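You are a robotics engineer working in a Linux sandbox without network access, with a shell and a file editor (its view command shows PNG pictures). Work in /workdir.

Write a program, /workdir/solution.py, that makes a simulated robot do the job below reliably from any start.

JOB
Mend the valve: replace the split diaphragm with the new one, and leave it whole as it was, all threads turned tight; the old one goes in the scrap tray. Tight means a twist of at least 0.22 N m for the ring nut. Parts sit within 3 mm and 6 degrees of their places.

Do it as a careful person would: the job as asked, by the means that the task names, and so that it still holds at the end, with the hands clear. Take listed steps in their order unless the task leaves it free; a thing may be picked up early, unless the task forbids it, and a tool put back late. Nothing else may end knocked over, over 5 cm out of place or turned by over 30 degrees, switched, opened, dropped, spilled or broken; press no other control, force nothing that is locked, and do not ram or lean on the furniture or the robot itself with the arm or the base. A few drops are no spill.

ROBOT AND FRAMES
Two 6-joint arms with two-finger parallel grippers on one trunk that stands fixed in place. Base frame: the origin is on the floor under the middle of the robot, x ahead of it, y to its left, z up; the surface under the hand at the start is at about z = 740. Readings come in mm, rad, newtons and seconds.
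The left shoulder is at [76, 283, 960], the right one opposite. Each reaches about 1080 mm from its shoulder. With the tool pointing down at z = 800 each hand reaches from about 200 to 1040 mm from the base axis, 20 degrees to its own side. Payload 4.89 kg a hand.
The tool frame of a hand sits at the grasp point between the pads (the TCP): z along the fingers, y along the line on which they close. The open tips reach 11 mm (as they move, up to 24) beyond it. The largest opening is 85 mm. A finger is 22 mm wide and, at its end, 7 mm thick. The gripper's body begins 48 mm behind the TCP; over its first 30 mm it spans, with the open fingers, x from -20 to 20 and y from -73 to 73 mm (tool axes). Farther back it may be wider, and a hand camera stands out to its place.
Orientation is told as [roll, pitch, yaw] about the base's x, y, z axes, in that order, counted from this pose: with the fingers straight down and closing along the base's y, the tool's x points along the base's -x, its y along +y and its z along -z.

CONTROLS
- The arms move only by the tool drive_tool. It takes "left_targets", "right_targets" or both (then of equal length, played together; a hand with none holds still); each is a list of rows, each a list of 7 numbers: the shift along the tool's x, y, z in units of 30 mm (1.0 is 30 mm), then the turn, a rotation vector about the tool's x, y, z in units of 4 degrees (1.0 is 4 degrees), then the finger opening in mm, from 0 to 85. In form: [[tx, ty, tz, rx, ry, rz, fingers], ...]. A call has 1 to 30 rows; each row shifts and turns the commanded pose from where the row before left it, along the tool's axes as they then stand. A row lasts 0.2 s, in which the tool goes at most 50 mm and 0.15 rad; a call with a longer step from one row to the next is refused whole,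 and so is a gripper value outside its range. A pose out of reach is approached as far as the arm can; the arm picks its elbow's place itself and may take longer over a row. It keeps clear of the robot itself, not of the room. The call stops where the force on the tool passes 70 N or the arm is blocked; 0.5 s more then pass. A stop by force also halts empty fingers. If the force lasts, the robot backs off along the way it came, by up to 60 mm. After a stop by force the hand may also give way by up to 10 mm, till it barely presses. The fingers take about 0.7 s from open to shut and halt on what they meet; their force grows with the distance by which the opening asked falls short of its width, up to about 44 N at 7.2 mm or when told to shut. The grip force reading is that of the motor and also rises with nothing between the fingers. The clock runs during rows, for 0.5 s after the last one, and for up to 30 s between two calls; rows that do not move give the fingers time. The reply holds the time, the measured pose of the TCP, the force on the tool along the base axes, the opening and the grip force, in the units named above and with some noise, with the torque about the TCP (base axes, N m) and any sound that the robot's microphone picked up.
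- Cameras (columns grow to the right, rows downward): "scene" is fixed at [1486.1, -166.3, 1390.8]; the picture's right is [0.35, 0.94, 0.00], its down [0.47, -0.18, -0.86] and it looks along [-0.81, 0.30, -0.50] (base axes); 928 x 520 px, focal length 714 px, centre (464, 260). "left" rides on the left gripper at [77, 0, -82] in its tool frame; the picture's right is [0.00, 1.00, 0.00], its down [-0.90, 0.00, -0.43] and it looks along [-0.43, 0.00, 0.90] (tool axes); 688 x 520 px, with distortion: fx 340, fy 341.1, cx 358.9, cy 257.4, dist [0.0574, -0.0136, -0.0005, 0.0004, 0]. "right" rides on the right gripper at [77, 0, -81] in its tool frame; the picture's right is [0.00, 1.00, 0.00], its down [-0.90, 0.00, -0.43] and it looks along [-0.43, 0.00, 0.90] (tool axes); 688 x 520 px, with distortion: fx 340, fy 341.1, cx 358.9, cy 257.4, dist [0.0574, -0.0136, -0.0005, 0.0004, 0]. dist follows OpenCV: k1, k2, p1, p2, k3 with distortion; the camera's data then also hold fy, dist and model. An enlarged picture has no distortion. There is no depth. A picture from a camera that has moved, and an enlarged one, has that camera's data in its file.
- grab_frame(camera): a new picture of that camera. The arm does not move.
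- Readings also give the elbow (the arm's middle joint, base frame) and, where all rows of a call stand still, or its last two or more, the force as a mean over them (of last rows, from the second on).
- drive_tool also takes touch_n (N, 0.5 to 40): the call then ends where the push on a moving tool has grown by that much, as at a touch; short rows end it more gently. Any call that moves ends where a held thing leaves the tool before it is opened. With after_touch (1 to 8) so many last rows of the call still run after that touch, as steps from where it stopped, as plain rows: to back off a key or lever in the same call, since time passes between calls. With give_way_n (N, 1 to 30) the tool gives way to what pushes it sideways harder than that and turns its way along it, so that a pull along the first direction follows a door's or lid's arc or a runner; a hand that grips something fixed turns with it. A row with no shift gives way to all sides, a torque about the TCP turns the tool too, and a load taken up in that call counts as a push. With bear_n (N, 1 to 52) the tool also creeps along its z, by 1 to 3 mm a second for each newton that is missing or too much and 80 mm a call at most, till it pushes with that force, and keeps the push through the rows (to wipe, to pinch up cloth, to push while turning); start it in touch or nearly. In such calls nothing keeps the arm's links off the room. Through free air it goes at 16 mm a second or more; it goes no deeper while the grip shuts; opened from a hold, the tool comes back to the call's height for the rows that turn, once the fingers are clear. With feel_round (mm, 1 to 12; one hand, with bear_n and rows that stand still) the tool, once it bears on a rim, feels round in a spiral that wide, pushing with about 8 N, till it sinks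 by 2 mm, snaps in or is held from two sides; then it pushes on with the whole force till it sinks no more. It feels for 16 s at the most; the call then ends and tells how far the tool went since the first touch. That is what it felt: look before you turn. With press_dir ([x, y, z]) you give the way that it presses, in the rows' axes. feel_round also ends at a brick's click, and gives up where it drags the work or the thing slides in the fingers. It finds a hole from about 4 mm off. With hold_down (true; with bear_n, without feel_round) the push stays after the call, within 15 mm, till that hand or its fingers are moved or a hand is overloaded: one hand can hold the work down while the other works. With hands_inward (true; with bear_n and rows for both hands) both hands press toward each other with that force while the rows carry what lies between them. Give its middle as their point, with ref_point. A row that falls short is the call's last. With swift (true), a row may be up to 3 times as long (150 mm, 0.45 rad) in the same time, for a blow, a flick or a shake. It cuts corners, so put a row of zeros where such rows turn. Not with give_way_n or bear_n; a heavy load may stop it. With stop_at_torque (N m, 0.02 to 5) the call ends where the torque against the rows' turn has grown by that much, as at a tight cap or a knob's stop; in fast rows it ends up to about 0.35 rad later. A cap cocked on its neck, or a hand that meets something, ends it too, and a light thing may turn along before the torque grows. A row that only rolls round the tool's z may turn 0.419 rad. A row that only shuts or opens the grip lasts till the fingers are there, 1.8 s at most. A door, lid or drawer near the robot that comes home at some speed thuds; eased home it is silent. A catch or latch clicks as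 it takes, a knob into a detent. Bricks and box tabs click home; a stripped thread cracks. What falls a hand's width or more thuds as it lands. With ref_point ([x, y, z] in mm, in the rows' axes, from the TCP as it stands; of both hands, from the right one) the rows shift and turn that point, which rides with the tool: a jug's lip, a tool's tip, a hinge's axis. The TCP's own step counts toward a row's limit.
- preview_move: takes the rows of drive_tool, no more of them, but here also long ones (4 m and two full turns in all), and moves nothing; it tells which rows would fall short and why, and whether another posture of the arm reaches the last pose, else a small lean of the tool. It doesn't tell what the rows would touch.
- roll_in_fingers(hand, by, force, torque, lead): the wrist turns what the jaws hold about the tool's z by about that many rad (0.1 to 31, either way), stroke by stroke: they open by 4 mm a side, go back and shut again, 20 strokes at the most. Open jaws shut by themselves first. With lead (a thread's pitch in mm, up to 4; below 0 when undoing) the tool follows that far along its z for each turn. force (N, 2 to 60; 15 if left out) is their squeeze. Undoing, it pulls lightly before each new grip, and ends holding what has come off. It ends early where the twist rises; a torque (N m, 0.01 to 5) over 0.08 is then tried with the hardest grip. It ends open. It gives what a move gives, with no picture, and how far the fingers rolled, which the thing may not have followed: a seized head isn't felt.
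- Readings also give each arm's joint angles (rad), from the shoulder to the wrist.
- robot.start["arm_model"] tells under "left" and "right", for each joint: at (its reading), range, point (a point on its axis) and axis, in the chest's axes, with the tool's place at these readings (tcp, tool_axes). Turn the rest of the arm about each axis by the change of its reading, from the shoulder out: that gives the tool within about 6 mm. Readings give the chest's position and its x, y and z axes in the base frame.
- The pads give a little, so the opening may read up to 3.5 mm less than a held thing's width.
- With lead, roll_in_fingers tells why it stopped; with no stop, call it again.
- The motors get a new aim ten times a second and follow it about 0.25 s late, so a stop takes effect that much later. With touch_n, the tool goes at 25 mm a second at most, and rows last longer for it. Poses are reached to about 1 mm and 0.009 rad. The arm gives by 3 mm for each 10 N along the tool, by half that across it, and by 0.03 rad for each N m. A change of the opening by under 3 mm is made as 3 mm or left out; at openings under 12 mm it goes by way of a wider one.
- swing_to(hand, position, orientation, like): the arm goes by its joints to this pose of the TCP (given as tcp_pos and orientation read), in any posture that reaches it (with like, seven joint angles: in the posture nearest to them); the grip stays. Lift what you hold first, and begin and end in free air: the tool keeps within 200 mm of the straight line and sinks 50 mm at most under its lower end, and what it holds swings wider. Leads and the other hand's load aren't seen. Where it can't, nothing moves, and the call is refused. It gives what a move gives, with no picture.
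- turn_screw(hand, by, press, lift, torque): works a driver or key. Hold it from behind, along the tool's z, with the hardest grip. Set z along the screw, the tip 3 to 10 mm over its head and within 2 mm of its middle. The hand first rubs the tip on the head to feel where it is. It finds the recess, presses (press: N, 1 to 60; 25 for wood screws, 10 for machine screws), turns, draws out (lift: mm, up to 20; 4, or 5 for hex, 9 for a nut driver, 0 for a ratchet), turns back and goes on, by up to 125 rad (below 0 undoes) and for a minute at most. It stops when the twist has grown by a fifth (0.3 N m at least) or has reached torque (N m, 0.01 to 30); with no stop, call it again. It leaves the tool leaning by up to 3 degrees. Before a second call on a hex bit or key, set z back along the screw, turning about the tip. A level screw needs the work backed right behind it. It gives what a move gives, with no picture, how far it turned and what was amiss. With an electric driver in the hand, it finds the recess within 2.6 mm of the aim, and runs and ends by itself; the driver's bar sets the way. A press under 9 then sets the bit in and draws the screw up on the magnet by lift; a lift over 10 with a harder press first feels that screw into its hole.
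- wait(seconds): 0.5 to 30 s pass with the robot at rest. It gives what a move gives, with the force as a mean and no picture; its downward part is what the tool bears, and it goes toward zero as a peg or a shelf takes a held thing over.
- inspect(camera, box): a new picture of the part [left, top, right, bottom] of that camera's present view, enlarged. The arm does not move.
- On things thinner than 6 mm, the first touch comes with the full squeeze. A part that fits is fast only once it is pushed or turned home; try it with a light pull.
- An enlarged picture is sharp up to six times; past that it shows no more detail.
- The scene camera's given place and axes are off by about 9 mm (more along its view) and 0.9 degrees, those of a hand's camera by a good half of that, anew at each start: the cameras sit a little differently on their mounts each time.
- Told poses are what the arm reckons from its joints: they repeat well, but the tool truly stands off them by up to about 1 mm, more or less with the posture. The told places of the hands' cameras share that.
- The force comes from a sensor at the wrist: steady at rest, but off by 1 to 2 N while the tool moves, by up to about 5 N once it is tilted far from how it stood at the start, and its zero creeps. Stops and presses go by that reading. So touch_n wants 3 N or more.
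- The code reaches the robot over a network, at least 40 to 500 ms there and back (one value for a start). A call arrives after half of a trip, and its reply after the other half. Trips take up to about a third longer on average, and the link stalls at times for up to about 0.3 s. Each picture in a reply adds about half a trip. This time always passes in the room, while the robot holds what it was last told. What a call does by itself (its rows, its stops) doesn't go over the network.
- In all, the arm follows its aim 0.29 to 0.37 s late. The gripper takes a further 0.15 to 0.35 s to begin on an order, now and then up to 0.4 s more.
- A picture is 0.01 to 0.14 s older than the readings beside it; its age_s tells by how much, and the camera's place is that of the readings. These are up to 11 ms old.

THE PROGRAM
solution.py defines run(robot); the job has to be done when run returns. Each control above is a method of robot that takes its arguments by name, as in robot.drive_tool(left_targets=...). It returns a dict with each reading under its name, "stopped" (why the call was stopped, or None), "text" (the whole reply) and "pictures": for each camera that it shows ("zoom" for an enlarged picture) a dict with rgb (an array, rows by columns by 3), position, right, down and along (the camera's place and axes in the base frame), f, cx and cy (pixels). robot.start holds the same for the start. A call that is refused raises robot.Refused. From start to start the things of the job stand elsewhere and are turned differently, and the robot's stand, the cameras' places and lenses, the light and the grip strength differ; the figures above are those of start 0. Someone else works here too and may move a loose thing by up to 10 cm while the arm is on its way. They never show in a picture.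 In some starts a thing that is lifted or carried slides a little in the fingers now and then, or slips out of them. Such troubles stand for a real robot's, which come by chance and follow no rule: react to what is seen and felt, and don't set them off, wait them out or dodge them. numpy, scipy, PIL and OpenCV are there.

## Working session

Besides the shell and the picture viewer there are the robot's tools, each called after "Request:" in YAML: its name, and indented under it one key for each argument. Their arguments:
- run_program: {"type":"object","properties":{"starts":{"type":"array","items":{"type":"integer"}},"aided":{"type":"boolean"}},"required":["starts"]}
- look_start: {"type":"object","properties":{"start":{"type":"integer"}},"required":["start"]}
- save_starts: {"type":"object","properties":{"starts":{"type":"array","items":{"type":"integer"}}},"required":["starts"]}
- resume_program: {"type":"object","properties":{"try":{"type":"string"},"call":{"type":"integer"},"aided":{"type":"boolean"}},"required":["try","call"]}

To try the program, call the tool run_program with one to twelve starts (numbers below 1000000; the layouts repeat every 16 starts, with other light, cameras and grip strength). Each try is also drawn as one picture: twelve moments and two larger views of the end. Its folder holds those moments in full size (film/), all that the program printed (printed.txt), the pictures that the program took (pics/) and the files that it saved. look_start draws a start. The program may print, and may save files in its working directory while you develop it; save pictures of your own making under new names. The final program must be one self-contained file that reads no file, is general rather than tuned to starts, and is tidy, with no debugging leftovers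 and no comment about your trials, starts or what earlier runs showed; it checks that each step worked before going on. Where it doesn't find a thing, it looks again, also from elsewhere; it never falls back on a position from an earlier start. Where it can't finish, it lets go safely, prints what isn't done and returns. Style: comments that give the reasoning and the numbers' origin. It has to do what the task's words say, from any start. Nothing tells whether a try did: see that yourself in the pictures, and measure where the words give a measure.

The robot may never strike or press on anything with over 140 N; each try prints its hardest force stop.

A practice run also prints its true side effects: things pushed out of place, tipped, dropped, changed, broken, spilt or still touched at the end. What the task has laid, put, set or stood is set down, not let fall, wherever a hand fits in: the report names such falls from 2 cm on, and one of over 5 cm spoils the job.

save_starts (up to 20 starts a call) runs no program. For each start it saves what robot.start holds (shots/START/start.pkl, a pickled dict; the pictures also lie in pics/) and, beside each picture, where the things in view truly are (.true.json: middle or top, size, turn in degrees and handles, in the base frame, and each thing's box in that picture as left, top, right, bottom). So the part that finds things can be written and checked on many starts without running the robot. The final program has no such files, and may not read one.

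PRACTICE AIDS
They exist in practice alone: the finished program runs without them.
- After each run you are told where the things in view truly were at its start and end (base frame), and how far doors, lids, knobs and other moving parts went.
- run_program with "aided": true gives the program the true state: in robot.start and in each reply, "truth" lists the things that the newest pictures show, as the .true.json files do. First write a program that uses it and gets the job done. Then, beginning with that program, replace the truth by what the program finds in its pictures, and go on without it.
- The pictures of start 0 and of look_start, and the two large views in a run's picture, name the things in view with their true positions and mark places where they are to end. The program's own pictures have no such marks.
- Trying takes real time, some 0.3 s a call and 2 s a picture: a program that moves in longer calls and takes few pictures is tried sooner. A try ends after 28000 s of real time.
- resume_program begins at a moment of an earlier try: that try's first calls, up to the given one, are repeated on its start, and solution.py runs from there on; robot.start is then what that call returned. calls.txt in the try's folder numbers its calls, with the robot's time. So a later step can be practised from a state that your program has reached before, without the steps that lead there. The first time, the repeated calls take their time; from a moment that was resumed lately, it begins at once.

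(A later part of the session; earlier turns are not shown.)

Request:
run_program:
  starts: [2008,2009,2010,2011,2012,2013,2014,2015]

```text
start 2008: the program ran to its end; ended at 1170 s after 396 calls; force stops 0; side effects: none; picture: runs/033_start2008/film.png
truly, at the start (base frame, mm): new diaphragm middle [750.0, 50.0, 754.0], turned 28.0 degrees; solenoid coil middle [850.0, 130.0, 823.0], turned 0.0 degrees; ring nut middle [850.0, 130.0, 795.0], turned 0.0 degrees; retaining cap middle [850.0, 130.0, 848.0], turned 0.0 degrees; scrap tray top [573.0, -41.0, 744.0], turned 27.0 degrees; leaflet middle [881.0, 328.0, 873.0], turned 7.0 degrees; scrap tray middle [573.0, -41.0, 751.0], turned 27.0 degrees
truly, at the end (base frame, mm): guide tube middle [850.0, 130.0, 821.0], turned -2.0 degrees; solenoid coil middle [850.0, 131.0, 823.0], turned -1.0 degrees; ring nut middle [850.0, 130.0, 795.0], turned 108.0 degrees; retaining cap middle [850.0, 130.0, 848.0], turned 0.0 degrees; split diaphragm middle [573.0, -39.0, 757.0], turned 0.0 degrees; scrap tray top [573.0, -41.0, 744.0], turned 27.0 degrees; scrap tray middle [573.0, -41.0, 751.0], turned 27.0 degrees; leaflet middle [881.0, 328.0, 873.0], turned 7.0 degrees
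The valve is mended.

start 2009: the program ran to its end; ended at 1151 s after 388 calls; force stops 0; side effects: none; picture: runs/033_start2009/film.png
truly, at the start (base frame, mm): new diaphragm middle [649.0, 71.0, 754.0], turned -127.0 degrees; solenoid coil middle [850.0, 180.0, 823.0], turned 0.0 degrees; ring nut middle [850.0, 180.0, 795.0], turned 0.0 degrees; retaining cap middle [850.0, 180.0, 848.0], turned 0.0 degrees; scrap tray top [542.0, 165.0, 744.0], turned -1.0 degrees
truly, at the end (base frame, mm): new diaphragm middle [850.0, 180.0, 801.0], turned -127.0 degrees; guide tube middle [850.0, 180.0, 821.0], turned 0.0 degrees; solenoid coil middle [850.0, 180.0, 823.0], turned 1.0 degrees; ring nut middle [850.0, 180.0, 795.0], turned 104.0 degrees; retaining cap middle [850.0, 180.0, 848.0], turned 0.0 degrees; split diaphragm middle [542.0, 164.0, 757.0], turned 0.0 degrees; scrap tray top [543.0, 165.0, 744.0], turned -1.0 degrees; scrap tray middle [543.0, 165.0, 751.0], turned -1.0 degrees; leaflet middle [879.0, 405.0, 873.0], turned 17.0 degrees
The valve is mended.

start 2010: the program ran to its end; ended at 1337 s after 435 calls; force stops 0; side effects: none; picture: runs/033_start2010/film.png
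truly, at the start (base frame, mm): new diaphragm middle [741.0, 137.0, 754.0], turned 143.0 degrees; solenoid coil middle [900.0, 130.0, 823.0], turned 0.0 degrees; ring nut middle [900.0, 130.0, 795.0], turned 0.0 degrees; retaining cap middle [900.0, 130.0, 848.0], turned 0.0 degrees; scrap tray top [757.0, 22.0, 744.0], turned 16.0 degrees; scrap tray middle [757.0, 22.0, 751.0], turned 16.0 degrees; leaflet middle [924.0, 341.0, 873.0], turned 12.0 degrees
truly, at the end (base frame, mm): new diaphragm middle [900.0, 129.0, 801.0], turned 144.0 degrees; plunger middle [900.0, 128.0, 822.0], turned 0.0 degrees; guide tube middle [900.0, 129.0, 821.0], turned 0.0 degrees; solenoid coil middle [900.0, 129.0, 823.0], turned 0.0 degrees; ring nut middle [900.0, 130.0, 795.0], turned 105.0 degrees; retaining cap middle [900.0, 129.0, 848.0], turned 0.0 degrees; split diaphragm middle [756.0, 21.0, 757.0], turned 0.0 degrees; scrap tray top [757.0, 22.0, 744.0], turned 16.0 degrees; scrap tray middle [757.0, 22.0, 751.0], turned 16.0 degrees; leaflet middle [924.0, 341.0, 873.0], turned 12.0 degrees
The valve is mended.

start 2011: the program ran to its end; ended at 1438 s after 446 calls; force stops 0; side effects: none; picture: runs/033_start2011/film.png
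truly, at the start (base frame, mm): new diaphragm middle [800.0, -6.0, 754.0], turned -92.0 degrees; solenoid coil middle [900.0, 130.0, 823.0], turned 0.0 degrees; ring nut middle [900.0, 130.0, 795.0], turned 0.0 degrees; retaining cap middle [900.0, 130.0, 848.0], turned 0.0 degrees; scrap tray top [608.0, 153.0, 744.0], turned -27.0 degrees; leaflet middle [794.0, 409.0, 873.0], turned 4.0 degrees; scrap tray middle [608.0, 153.0, 751.0], turned -27.0 degrees
truly, at the end (base frame, mm): new diaphragm middle [901.0, 129.0, 801.0], turned -102.0 degrees; guide tube middle [901.0, 129.0, 821.0], turned 0.0 degrees; solenoid coil middle [900.0, 129.0, 823.0], turned -1.0 degrees; ring nut middle [900.0, 130.0, 795.0], turned 133.0 degrees; retaining cap middle [901.0, 129.0, 848.0], turned 0.0 degrees; split diaphragm middle [608.0, 153.0, 757.0], turned -1.0 degrees; scrap tray top [608.0, 153.0, 744.0], turned -27.0 degrees; scrap tray middle [608.0, 153.0, 751.0], turned -27.0 degrees; leaflet middle [794.0, 409.0, 873.0], turned 4.0 degrees
The valve is mended.

start 2012: the program ran to its end; ended at 1119 s after 382 calls; force stops 0; side effects: none; picture: runs/033_start2012/film.png
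truly, at the start (base frame, mm): new diaphragm middle [636.0, 52.0, 754.0], turned 122.0 degrees; solenoid coil middle [850.0, 130.0, 823.0], turned 0.0 degrees; ring nut middle [850.0, 130.0, 795.0], turned 0.0 degrees; retaining cap middle [850.0, 130.0, 848.0], turned 0.0 degrees; scrap tray top [748.0, -14.0, 744.0], turned 31.0 degrees; scrap tray middle [748.0, -14.0, 751.0], turned 31.0 degrees
truly, at the end (base frame, mm): new diaphragm middle [850.0, 129.0, 801.0], turned 122.0 degrees; plunger middle [850.0, 129.0, 822.0], turned 0.0 degrees; guide tube middle [850.0, 129.0, 821.0], turned 1.0 degrees; solenoid coil middle [850.0, 129.0, 823.0], turned 7.0 degrees; ring nut middle [850.0, 130.0, 795.0], turned 102.0 degrees; retaining cap middle [850.0, 129.0, 848.0], turned 0.0 degrees; split diaphragm middle [746.0, -14.0, 757.0], turned 0.0 degrees; scrap tray top [748.0, -14.0, 744.0], turned 31.0 degrees; scrap tray middle [748.0, -14.0, 751.0], turned 31.0 degrees; leaflet middle [860.0, 320.0, 873.0], turned 1.0 degrees
The valve is mended.

start 2013: the program ran to its end; ended at 1240 s after 392 calls; force stops 0; side effects: none; picture: runs/033_start2013/film.png
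truly, at the start (base frame, mm): new diaphragm middle [935.0, 167.0, 754.0], turned 136.0 degrees; solenoid coil middle [900.0, 230.0, 823.0], turned 0.0 degrees; ring nut middle [900.0, 230.0, 795.0], turned 0.0 degrees; retaining cap middle [900.0, 230.0, 848.0], turned 0.0 degrees; scrap tray top [818.0, 64.0, 744.0], turned 157.0 degrees; leaflet middle [760.0, 404.0, 873.0], turned 5.0 degrees
truly, at the end (base frame, mm): new diaphragm middle [900.0, 229.0, 801.0], turned 137.0 degrees; plunger middle [900.0, 229.0, 822.0], turned 0.0 degrees; guide tube middle [900.0, 230.0, 821.0], turned 9.0 degrees; solenoid coil middle [900.0, 229.0, 823.0], turned 0.0 degrees; ring nut middle [900.0, 230.0, 795.0], turned 94.0 degrees; retaining cap middle [900.0, 230.0, 848.0], turned 0.0 degrees; split diaphragm middle [817.0, 65.0, 757.0], turned 0.0 degrees; scrap tray top [818.0, 64.0, 744.0], turned 157.0 degrees; scrap tray middle [818.0, 64.0, 751.0], turned 157.0 degrees; leaflet middle [760.0, 404.0, 873.0], turned 5.0 degrees
The valve is mended.

start 2014: the program ran to its end; ended at 1122 s after 378 calls; force stops 0; side effects: none; picture: runs/033_start2014/film.png
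truly, at the start (base frame, mm): new diaphragm middle [805.0, 49.0, 754.0], turned 159.0 degrees; solenoid coil middle [900.0, 130.0, 823.0], turned 0.0 degrees; ring nut middle [900.0, 130.0, 795.0], turned 0.0 degrees; retaining cap middle [900.0, 130.0, 848.0], turned 0.0 degrees; scrap tray top [663.0, 60.0, 744.0], turned 114.0 degrees; scrap tray middle [663.0, 60.0, 751.0], turned 114.0 degrees
truly, at the end (base frame, mm): new diaphragm middle [900.0, 130.0, 801.0], turned 160.0 degrees; plunger middle [901.0, 130.0, 822.0], turned 1.0 degrees; guide tube middle [900.0, 130.0, 821.0], turned 1.0 degrees; solenoid coil middle [901.0, 130.0, 823.0], turned 0.0 degrees; ring nut middle [900.0, 130.0, 795.0], turned 106.0 degrees; retaining cap middle [900.0, 130.0, 848.0], turned -1.0 degrees; split diaphragm middle [662.0, 60.0, 757.0], turned 0.0 degrees; scrap tray top [664.0, 60.0, 744.0], turned 114.0 degrees; scrap tray middle [664.0, 60.0, 751.0], turned 114.0 degrees; leaflet middle [908.0, 353.0, 873.0], turned -10.0 degrees
The valve is mended.

start 2015: the program ran to its end; ended at 1454 s after 516 calls; force stops 0; side effects: none; picture: runs/033_start2015/film.png
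truly, at the start (base frame, mm): new diaphragm middle [741.0, 90.0, 754.0], turned -31.0 degrees; solenoid coil middle [850.0, 180.0, 823.0], turned 0.0 degrees; ring nut middle [850.0, 180.0, 795.0], turned 0.0 degrees; retaining cap middle [850.0, 180.0, 848.0], turned 0.0 degrees; scrap tray top [601.0, 69.0, 744.0], turned -109.0 degrees; scrap tray middle [601.0, 69.0, 751.0], turned -109.0 degrees
truly, at the end (base frame, mm): new diaphragm middle [851.0, 179.0, 801.0], turned -31.0 degrees; plunger middle [850.0, 179.0, 822.0], turned 0.0 degrees; guide tube middle [850.0, 179.0, 821.0], turned -45.0 degrees; solenoid coil middle [850.0, 179.0, 823.0], turned 0.0 degrees; ring nut middle [850.0, 180.0, 795.0], turned 108.0 degrees; retaining cap middle [850.0, 179.0, 848.0], turned 0.0 degrees; split diaphragm middle [600.0, 68.0, 757.0], turned 0.0 degrees; scrap tray top [601.0, 68.0, 744.0], turned -109.0 degrees; scrap tray middle [601.0, 68.0, 751.0], turned -109.0 degrees
Setback: the guide tube slipped out of the fingers.
Setback: the guide tube slipped out of the fingers.
The valve is mended.
```

View /workdir/runs/033_start2015/film.png

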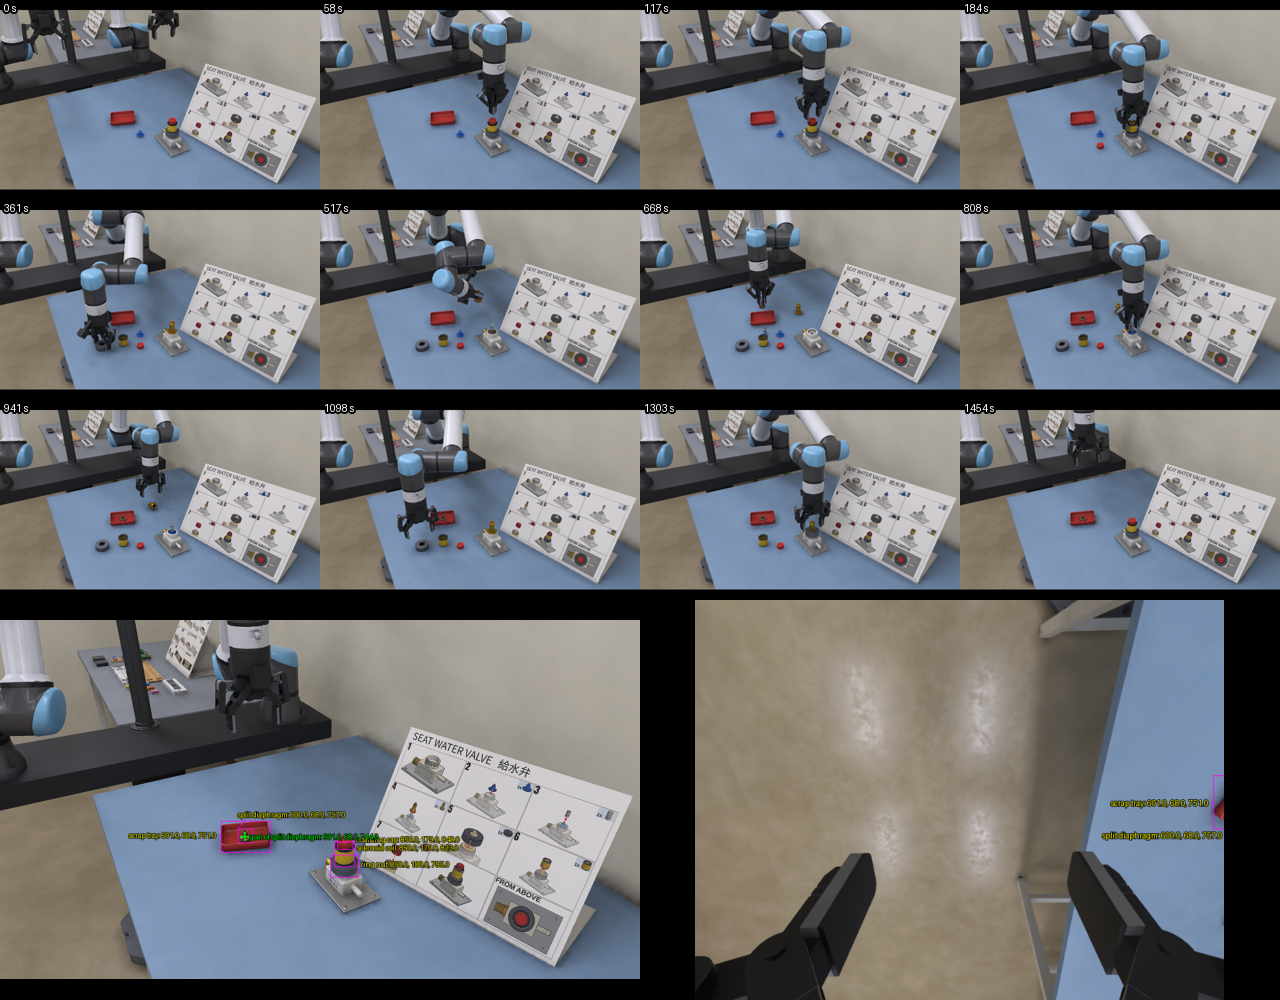

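Request:
run_program:
  starts: [2016,2017,2018,2019,2020,2021,2022,2023]

```text
start 2016: the program ran to its end; ended at 1178 s after 420 calls; force stops 0; side effects: none; picture: runs/034_start2016/film.png
truly, at the start (base frame, mm): new diaphragm middle [781.0, 290.0, 754.0], turned -101.0 degrees; solenoid coil middle [900.0, 130.0, 823.0], turned 0.0 degrees; ring nut middle [900.0, 130.0, 795.0], turned 0.0 degrees; retaining cap middle [900.0, 130.0, 848.0], turned 0.0 degrees; scrap tray top [675.0, -6.0, 744.0], turned 141.0 degrees; leaflet middle [879.0, 459.0, 873.0], turned 1.0 degrees; scrap tray middle [675.0, -6.0, 751.0], turned 141.0 degrees
truly, at the end (base frame, mm): plunger middle [901.0, 129.0, 822.0], turned 0.0 degrees; guide tube middle [901.0, 130.0, 821.0], turned 0.0 degrees; solenoid coil middle [900.0, 130.0, 823.0], turned 0.0 degrees; ring nut middle [900.0, 130.0, 795.0], turned 133.0 degrees; retaining cap middle [901.0, 130.0, 848.0], turned 0.0 degrees; split diaphragm middle [676.0, -5.0, 757.0], turned 0.0 degrees; scrap tray top [675.0, -7.0, 744.0], turned 141.0 degrees; scrap tray middle [675.0, -7.0, 751.0], turned 141.0 degrees
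The valve is mended.

start 2017: the program ran to its end; ended at 1232 s after 391 calls; force stops 0; side effects: none; picture: runs/034_start2017/film.png
truly, at the start (base frame, mm): new diaphragm middle [774.0, 30.0, 754.0], turned 36.0 degrees; solenoid coil middle [900.0, 130.0, 823.0], turned 0.0 degrees; ring nut middle [900.0, 130.0, 795.0], turned 0.0 degrees; retaining cap middle [900.0, 130.0, 848.0], turned 0.0 degrees; scrap tray top [671.0, 138.0, 744.0], turned -31.0 degrees; leaflet middle [778.0, 407.0, 873.0], turned 3.0 degrees; scrap tray middle [671.0, 138.0, 751.0], turned -31.0 degrees
truly, at the end (base frame, mm): new diaphragm middle [900.0, 130.0, 801.0], turned 43.0 degrees; guide tube middle [900.0, 130.0, 821.0], turned 0.0 degrees; solenoid coil middle [900.0, 130.0, 823.0], turned 0.0 degrees; ring nut middle [900.0, 130.0, 795.0], turned 109.0 degrees; retaining cap middle [900.0, 130.0, 848.0], turned 0.0 degrees; split diaphragm middle [672.0, 137.0, 757.0], turned 0.0 degrees; scrap tray top [671.0, 138.0, 744.0], turned -31.0 degrees; scrap tray middle [671.0, 138.0, 751.0], turned -31.0 degrees; leaflet middle [778.0, 407.0, 873.0], turned 3.0 degrees
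The valve is mended.

start 2018: the program ran to its end; ended at 1586 s after 557 calls; force stops 0; side effects: none; picture: runs/034_start2018/film.png
truly, at the start (base frame, mm): new diaphragm middle [788.0, 167.0, 754.0], turned -152.0 degrees; solenoid coil middle [900.0, 130.0, 823.0], turned 0.0 degrees; ring nut middle [900.0, 130.0, 795.0], turned 0.0 degrees; retaining cap middle [900.0, 130.0, 848.0], turned 0.0 degrees; scrap tray top [689.0, 69.0, 744.0], turned 24.0 degrees; scrap tray middle [689.0, 69.0, 751.0], turned 24.0 degrees; leaflet middle [905.0, 321.0, 873.0], turned 5.0 degrees
truly, at the end (base frame, mm): new diaphragm middle [900.0, 130.0, 801.0], turned -153.0 degrees; solenoid coil middle [900.0, 130.0, 823.0], turned 5.0 degrees; ring nut middle [900.0, 130.0, 795.0], turned 107.0 degrees; retaining cap middle [901.0, 130.0, 848.0], turned 5.0 degrees; split diaphragm middle [688.0, 67.0, 757.0], turned 0.0 degrees; scrap tray top [689.0, 69.0, 744.0], turned 24.0 degrees; scrap tray middle [689.0, 69.0, 751.0], turned 24.0 degrees; leaflet middle [905.0, 321.0, 873.0], turned 5.0 degrees
Setback: the guide tube slipped out of the fingers.
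The valve is mended.

start 2019: the program ran to its end; ended at 1739 s after 595 calls; force stops 0; side effects: none; picture: runs/034_start2019/film.png
truly, at the start (base frame, mm): new diaphragm middle [643.0, 191.0, 754.0], turned 145.0 degrees; solenoid coil middle [850.0, 180.0, 823.0], turned 0.0 degrees; ring nut middle [850.0, 180.0, 795.0], turned 0.0 degrees; retaining cap middle [850.0, 180.0, 848.0], turned 0.0 degrees; scrap tray top [550.0, 74.0, 744.0], turned -35.0 degrees; leaflet middle [728.0, 418.0, 873.0], turned -2.0 degrees; scrap tray middle [550.0, 74.0, 751.0], turned -35.0 degrees
truly, at the end (base frame, mm): new diaphragm middle [850.0, 179.0, 801.0], turned 145.0 degrees; plunger middle [850.0, 179.0, 822.0], turned -1.0 degrees; guide tube middle [850.0, 179.0, 821.0], turned 136.0 degrees; solenoid coil middle [850.0, 179.0, 823.0], turned 28.0 degrees; ring nut middle [850.0, 180.0, 795.0], turned 109.0 degrees; retaining cap middle [850.0, 179.0, 848.0], turned 1.0 degrees; split diaphragm middle [548.0, 78.0, 757.0], turned -1.0 degrees; scrap tray top [546.0, 77.0, 744.0], turned -35.0 degrees; scrap tray middle [546.0, 77.0, 751.0], turned -35.0 degrees; leaflet middle [728.0, 418.0, 873.0], turned -2.0 degrees
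Setback: the guide tube slipped out of the fingers.
The valve is mended.

start 2020: the program ran to its end; ended at 1137 s after 418 calls; force stops 0; side effects: none; picture: runs/034_start2020/film.png
truly, at the start (base frame, mm): new diaphragm middle [988.0, 112.0, 754.0], turned -112.0 degrees; solenoid coil middle [850.0, 180.0, 823.0], turned 0.0 degrees; ring nut middle [850.0, 180.0, 795.0], turned 0.0 degrees; retaining cap middle [850.0, 180.0, 848.0], turned 0.0 degrees; scrap tray top [743.0, 61.0, 744.0], turned -105.0 degrees; leaflet middle [808.0, 430.0, 873.0], turned 13.0 degrees; scrap tray middle [743.0, 61.0, 751.0], turned -105.0 degrees
truly, at the end (base frame, mm): plunger middle [851.0, 180.0, 822.0], turned 0.0 degrees; guide tube middle [850.0, 179.0, 821.0], turned 1.0 degrees; solenoid coil middle [850.0, 179.0, 823.0], turned 0.0 degrees; ring nut middle [850.0, 180.0, 795.0], turned 107.0 degrees; retaining cap middle [850.0, 179.0, 848.0], turned 1.0 degrees; split diaphragm middle [743.0, 62.0, 757.0], turned 0.0 degrees; scrap tray top [743.0, 61.0, 744.0], turned -105.0 degrees; scrap tray middle [743.0, 61.0, 751.0], turned -105.0 degrees; leaflet middle [808.0, 430.0, 873.0], turned 13.0 degrees
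The valve is mended.

start 2021: the program ran to its end; ended at 1059 s after 395 calls; force stops 0; side effects: none; picture: runs/034_start2021/film.png
truly, at the start (base frame, mm): new diaphragm middle [787.0, 41.0, 754.0], turned -38.0 degrees; solenoid coil middle [900.0, 130.0, 823.0], turned 0.0 degrees; ring nut middle [900.0, 130.0, 795.0], turned 0.0 degrees; retaining cap middle [900.0, 130.0, 848.0], turned 0.0 degrees; scrap tray top [646.0, 101.0, 744.0], turned 106.0 degrees; scrap tray middle [646.0, 101.0, 751.0], turned 106.0 degrees
truly, at the end (base frame, mm): new diaphragm middle [901.0, 129.0, 801.0], turned -38.0 degrees; plunger middle [900.0, 130.0, 822.0], turned 0.0 degrees; guide tube middle [900.0, 130.0, 821.0], turned 0.0 degrees; solenoid coil middle [901.0, 129.0, 823.0], turned 0.0 degrees; ring nut middle [900.0, 130.0, 795.0], turned 107.0 degrees; retaining cap middle [900.0, 130.0, 848.0], turned 0.0 degrees; split diaphragm middle [645.0, 100.0, 757.0], turned 0.0 degrees; scrap tray top [646.0, 101.0, 744.0], turned 106.0 degrees; scrap tray middle [646.0, 101.0, 751.0], turned 106.0 degrees
The valve is mended.

start 2022: the program ran to its end; ended at 1238 s after 447 calls; force stops 0; side effects: none; picture: runs/034_start2022/film.png
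truly, at the start (base frame, mm): new diaphragm middle [689.0, 137.0, 754.0], turned 13.0 degrees; solenoid coil middle [900.0, 130.0, 823.0], turned 0.0 degrees; ring nut middle [900.0, 130.0, 795.0], turned 0.0 degrees; retaining cap middle [900.0, 130.0, 848.0], turned 0.0 degrees; scrap tray top [679.0, 9.0, 744.0], turned 106.0 degrees; scrap tray middle [679.0, 9.0, 751.0], turned 106.0 degrees; leaflet middle [797.0, 386.0, 873.0], turned 21.0 degrees
truly, at the end (base frame, mm): new diaphragm middle [900.0, 130.0, 801.0], turned -18.0 degrees; plunger middle [900.0, 130.0, 822.0], turned 0.0 degrees; guide tube middle [900.0, 130.0, 821.0], turned 0.0 degrees; solenoid coil middle [900.0, 130.0, 823.0], turned 0.0 degrees; ring nut middle [900.0, 130.0, 795.0], turned 108.0 degrees; retaining cap middle [900.0, 130.0, 848.0], turned 0.0 degrees; split diaphragm middle [678.0, 10.0, 757.0], turned 0.0 degrees; scrap tray top [679.0, 9.0, 744.0], turned 106.0 degrees; scrap tray middle [679.0, 9.0, 751.0], turned 106.0 degrees; leaflet middle [797.0, 386.0, 873.0], turned 21.0 degrees
The valve is mended.

start 2023: the program ran to its end; ended at 1105 s after 397 calls; force stops 0; side effects: none; picture: runs/034_start2023/film.png
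truly, at the start (base frame, mm): new diaphragm middle [735.0, 103.0, 754.0], turned 10.0 degrees; solenoid coil middle [850.0, 130.0, 823.0], turned 0.0 degrees; ring nut middle [850.0, 130.0, 795.0], turned 0.0 degrees; retaining cap middle [850.0, 130.0, 848.0], turned 0.0 degrees; scrap tray top [605.0, -26.0, 744.0], turned 9.0 degrees; leaflet middle [845.0, 348.0, 873.0], turned 12.0 degrees; scrap tray middle [605.0, -26.0, 751.0], turned 9.0 degrees
truly, at the end (base frame, mm): new diaphragm middle [850.0, 129.0, 801.0], turned 10.0 degrees; guide tube middle [850.0, 129.0, 821.0], turned 0.0 degrees; solenoid coil middle [850.0, 129.0, 823.0], turned 8.0 degrees; ring nut middle [850.0, 130.0, 795.0], turned 110.0 degrees; retaining cap middle [850.0, 129.0, 848.0], turned 0.0 degrees; split diaphragm middle [604.0, -26.0, 757.0], turned 0.0 degrees; scrap tray top [605.0, -26.0, 744.0], turned 9.0 degrees; scrap tray middle [605.0, -26.0, 751.0], turned 9.0 degrees; leaflet middle [845.0, 348.0, 873.0], turned 12.0 degrees
The valve is mended.
```

```bash
cd /workdir && ls runs/034_start2019/film; python - <<'EOF'
import glob,cv2,numpy as np
ims=[]
for d in sorted(glob.glob('/workdir/runs/033_start*')+glob.glob('/workdir/runs/034_start*')):
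    im=cv2.imread(d+'/film.png')[620:980,0:640].copy()
    im=cv2.resize(im,(480,270),interpolation=cv2.INTER_AREA); cv2.putText(im,d[-4:],(5,20),0,0.7,(255,255,255),2); ims.append(im)
cv2.imwrite('/workdir/my/ends.png',np.vstack([np.hstack(ims[i:i+4]) for i in range(0,16,4)]))
EOF
md5sum solution.py runs/034_start2023/solution.py runs/033_start2008/solution.py; cat runs/03[34]_start*/printed.txt | sort | uniq -c
```

```text
00_0s.png
01_55s.png
02_131s.png
03_208s.png
04_388s.png
05_533s.png
06_764s.png
07_978s.png
08_1122s.png
09_1213s.png
10_1522s.png
11_1739s.png
3020a0d30b5d2196604eb0a9858bde43  solution.py
3020a0d30b5d2196604eb0a9858bde43  runs/034_start2023/solution.py
3020a0d30b5d2196604eb0a9858bde43  runs/033_start2008/solution.py
      4 Setback: the guide tube slipped out of the fingers.
     16 The valve is mended.
```

View /workdir/my/ends.png

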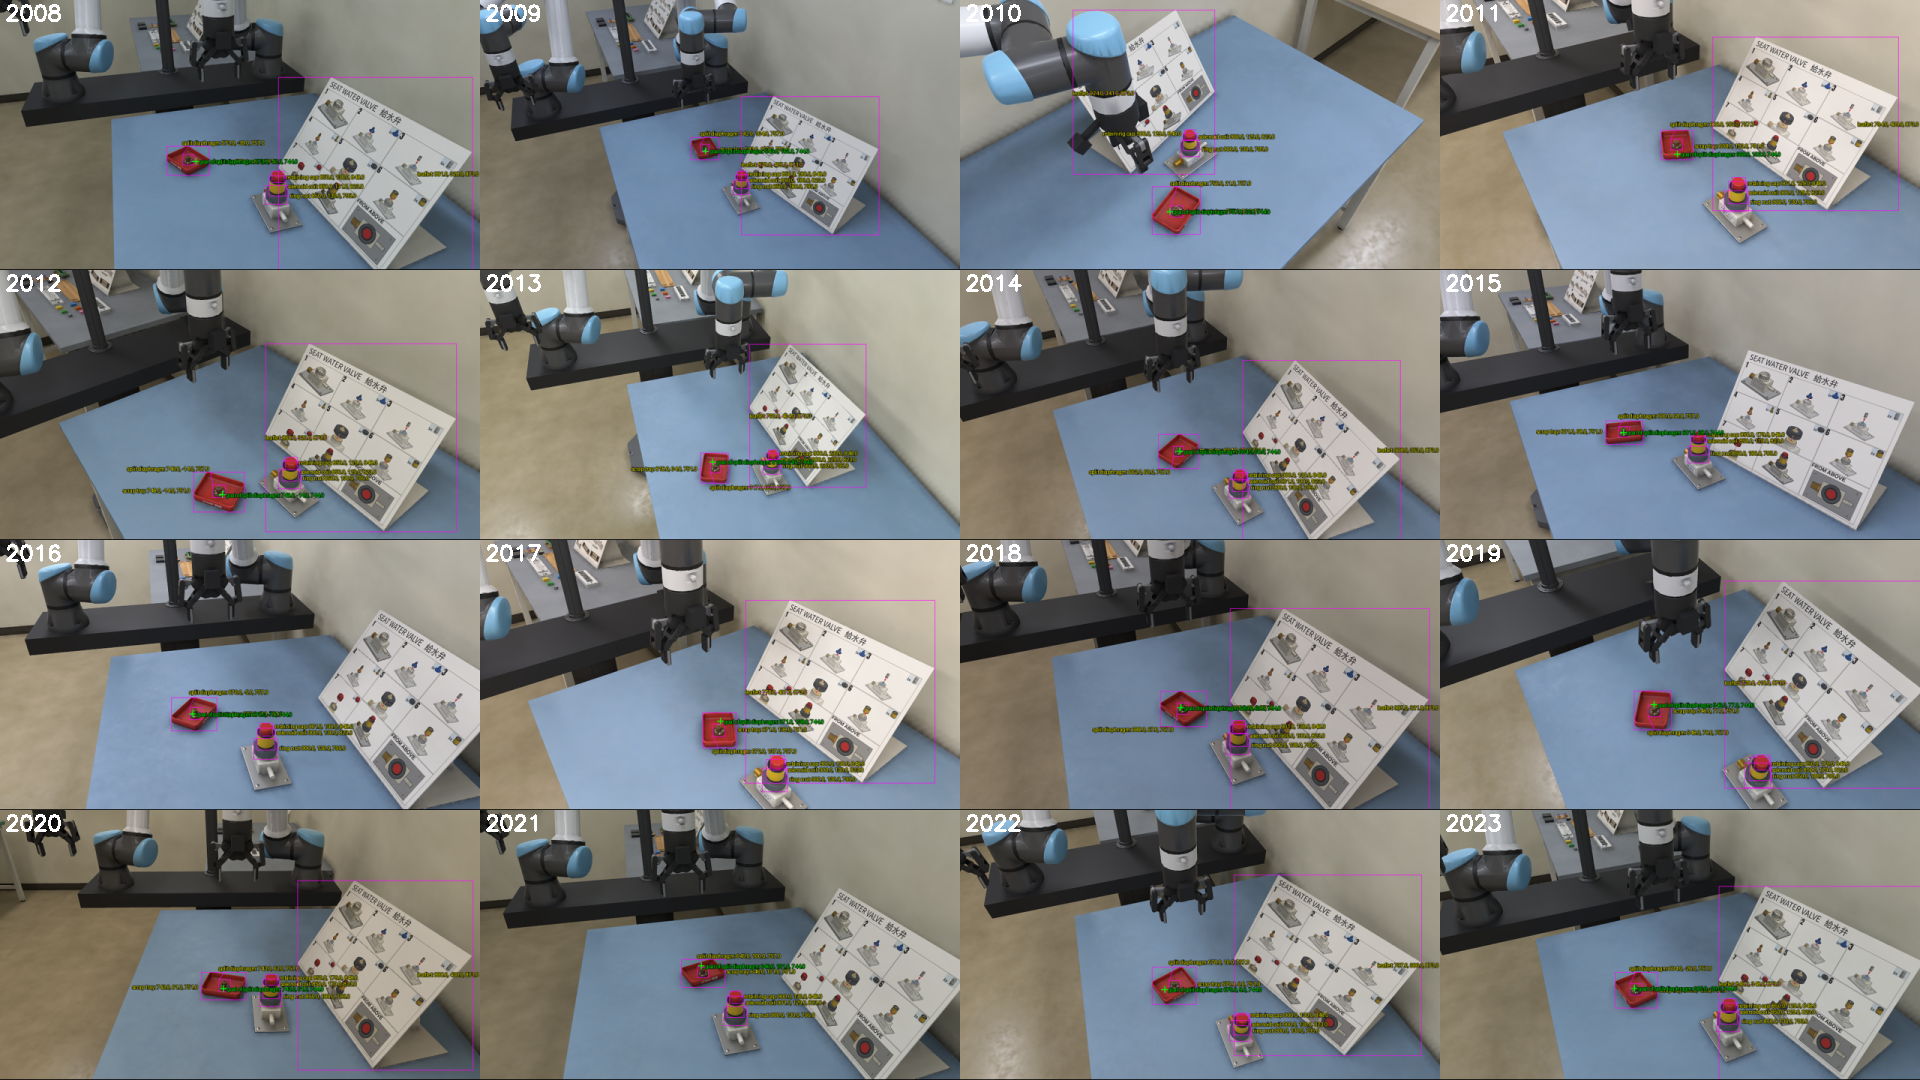

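View /workdir/runs/034_start2019/film.png

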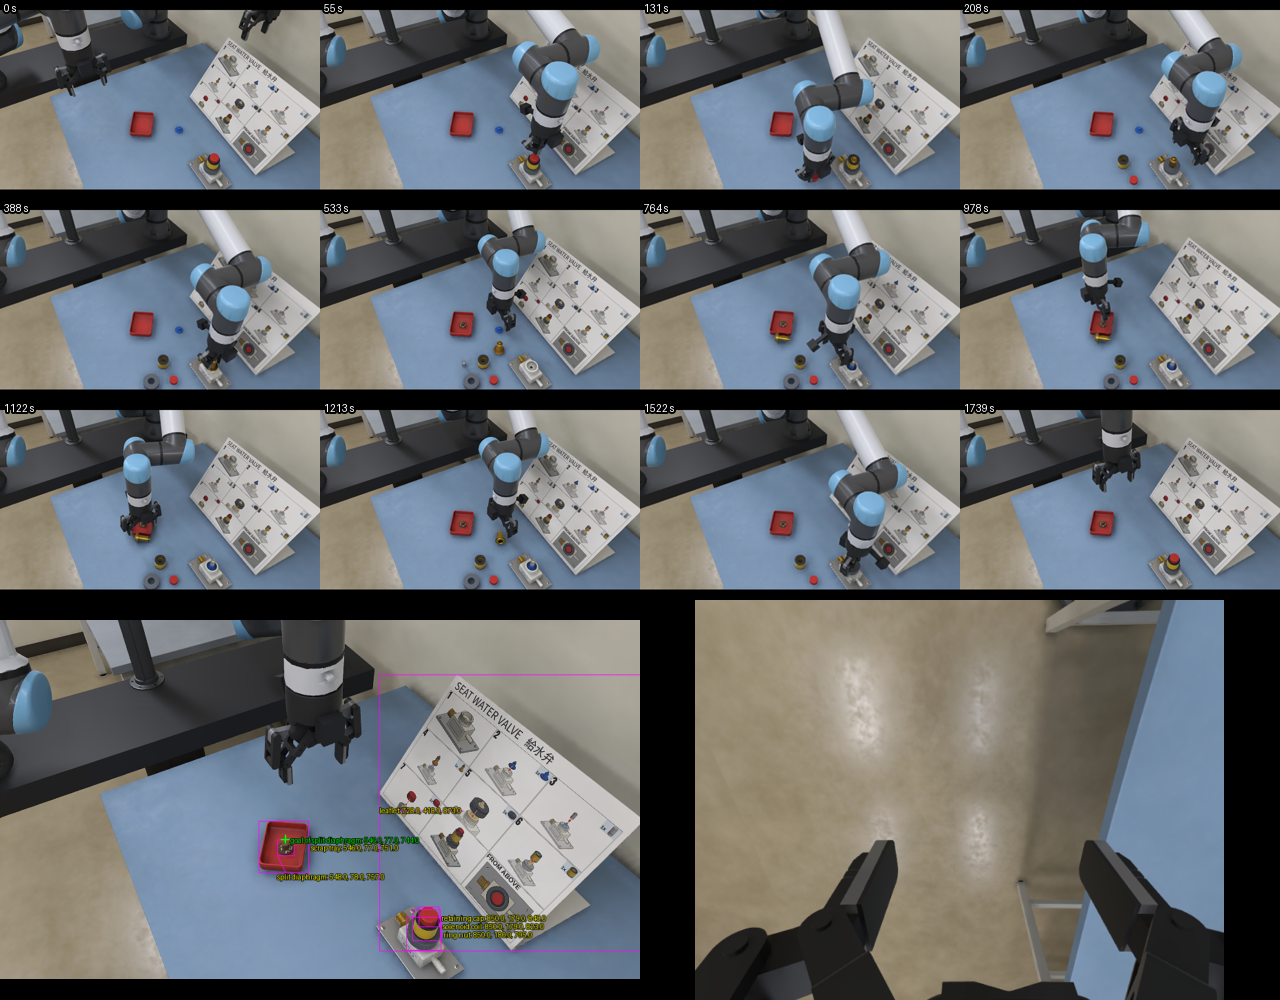

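View /workdir/runs/034_start2018/film.png

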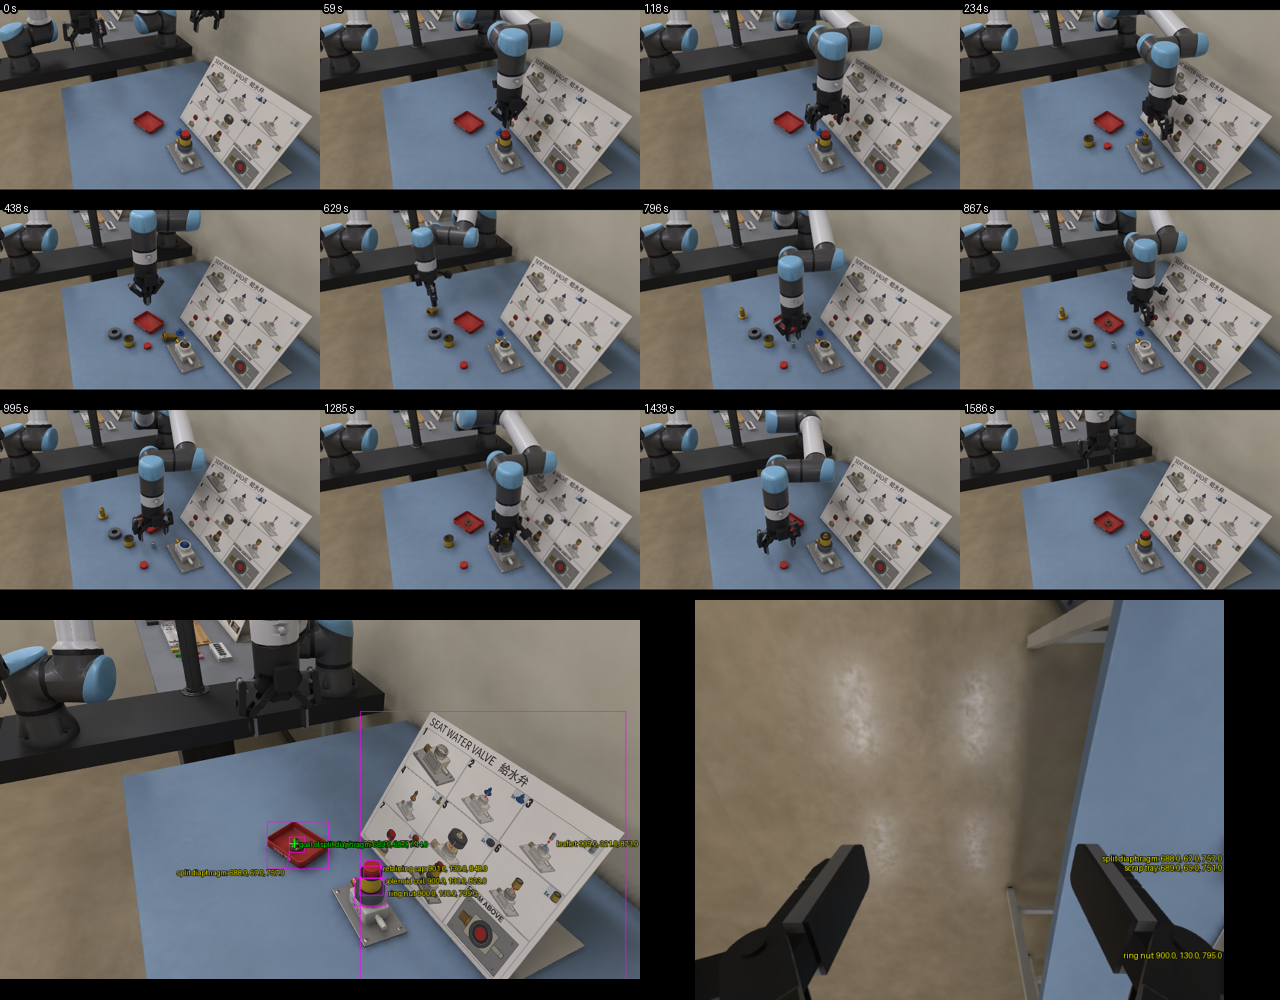

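```bash
cd /workdir/runs && for d in 0*_start*; do if [ -f $d/printed.txt ] && ! grep -q "_P_DROP" $d/solution.py 2>/dev/null; then grep -H "slipped" $d/printed.txt; fi; done | sed 's/printed.txt:Setback: the //' | head -50; echo; for d in 0*_start*; do if [ -f $d/log.txt ] && ! grep -q "_P_DROP" $d/solution.py 2>/dev/null; then awk -v d=$d '/^#[0-9]+ t=/{step=$4" "$5" "$6} /SETBACK.*slipped/{print d, step}' $d/log.txt; fi; done
```

```text
014_start11/printed.txt:Setback: plunger: it slipped out of the fingers.
014_start11/printed.txt:Setback: cap: it slipped out of the fingers.
015_start0/printed.txt:Setback: guide tube: it slipped out of the fingers.
015_start0/printed.txt:Setback: guide tube: it slipped out of the fingers.
025_start52/plunger slipped out of the fingers.
029_start11/printed.txt:    raise Slipped("it slipped out of the fingers")
029_start11/printed.txt:<run_path>.Slipped: it slipped out of the fingers
029_start61/printed.txt:    raise Slipped("it slipped out of the fingers")
029_start61/printed.txt:<run_path>.Slipped: it slipped out of the fingers
030_start65/guide tube slipped out of the fingers.
030_start67/guide tube slipped out of the fingers.
030_start72/plunger slipped out of the fingers.
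030_start75/coil slipped out of the fingers.
031_start2006/plunger slipped out of the fingers.
033_start2015/guide tube slipped out of the fingers.
033_start2015/guide tube slipped out of the fingers.
034_start2018/guide tube slipped out of the fingers.
034_start2019/guide tube slipped out of the fingers.

014_start11 fit plunger 
014_start11 fit cap 
015_start0 fit guide tube
015_start0 fit guide tube
025_start52 clear_away plunger 
030_start65 fit guide tube
030_start67 clear_away guide tube
030_start72 fit plunger 
030_start75 clear_away coil 
```

```bash
cd /workdir && grep -n -i -E "trial|tries|practice|debug|truth|pickle|open\(|imwrite|sleep|TODO|earlier" solution.py; grep -n "print(" solution.py; python dev/lint.py; cmp solution.py runs/034_start2023/solution.py && echo same
```

```text
1686:                print(f"Setback: {what}.")
1712:        print(f"Stopped: {trouble}.")
1714:    print("Not done: " + "; ".join(undone) + "." if undone else "The valve is mended.")
unused: []
same
```

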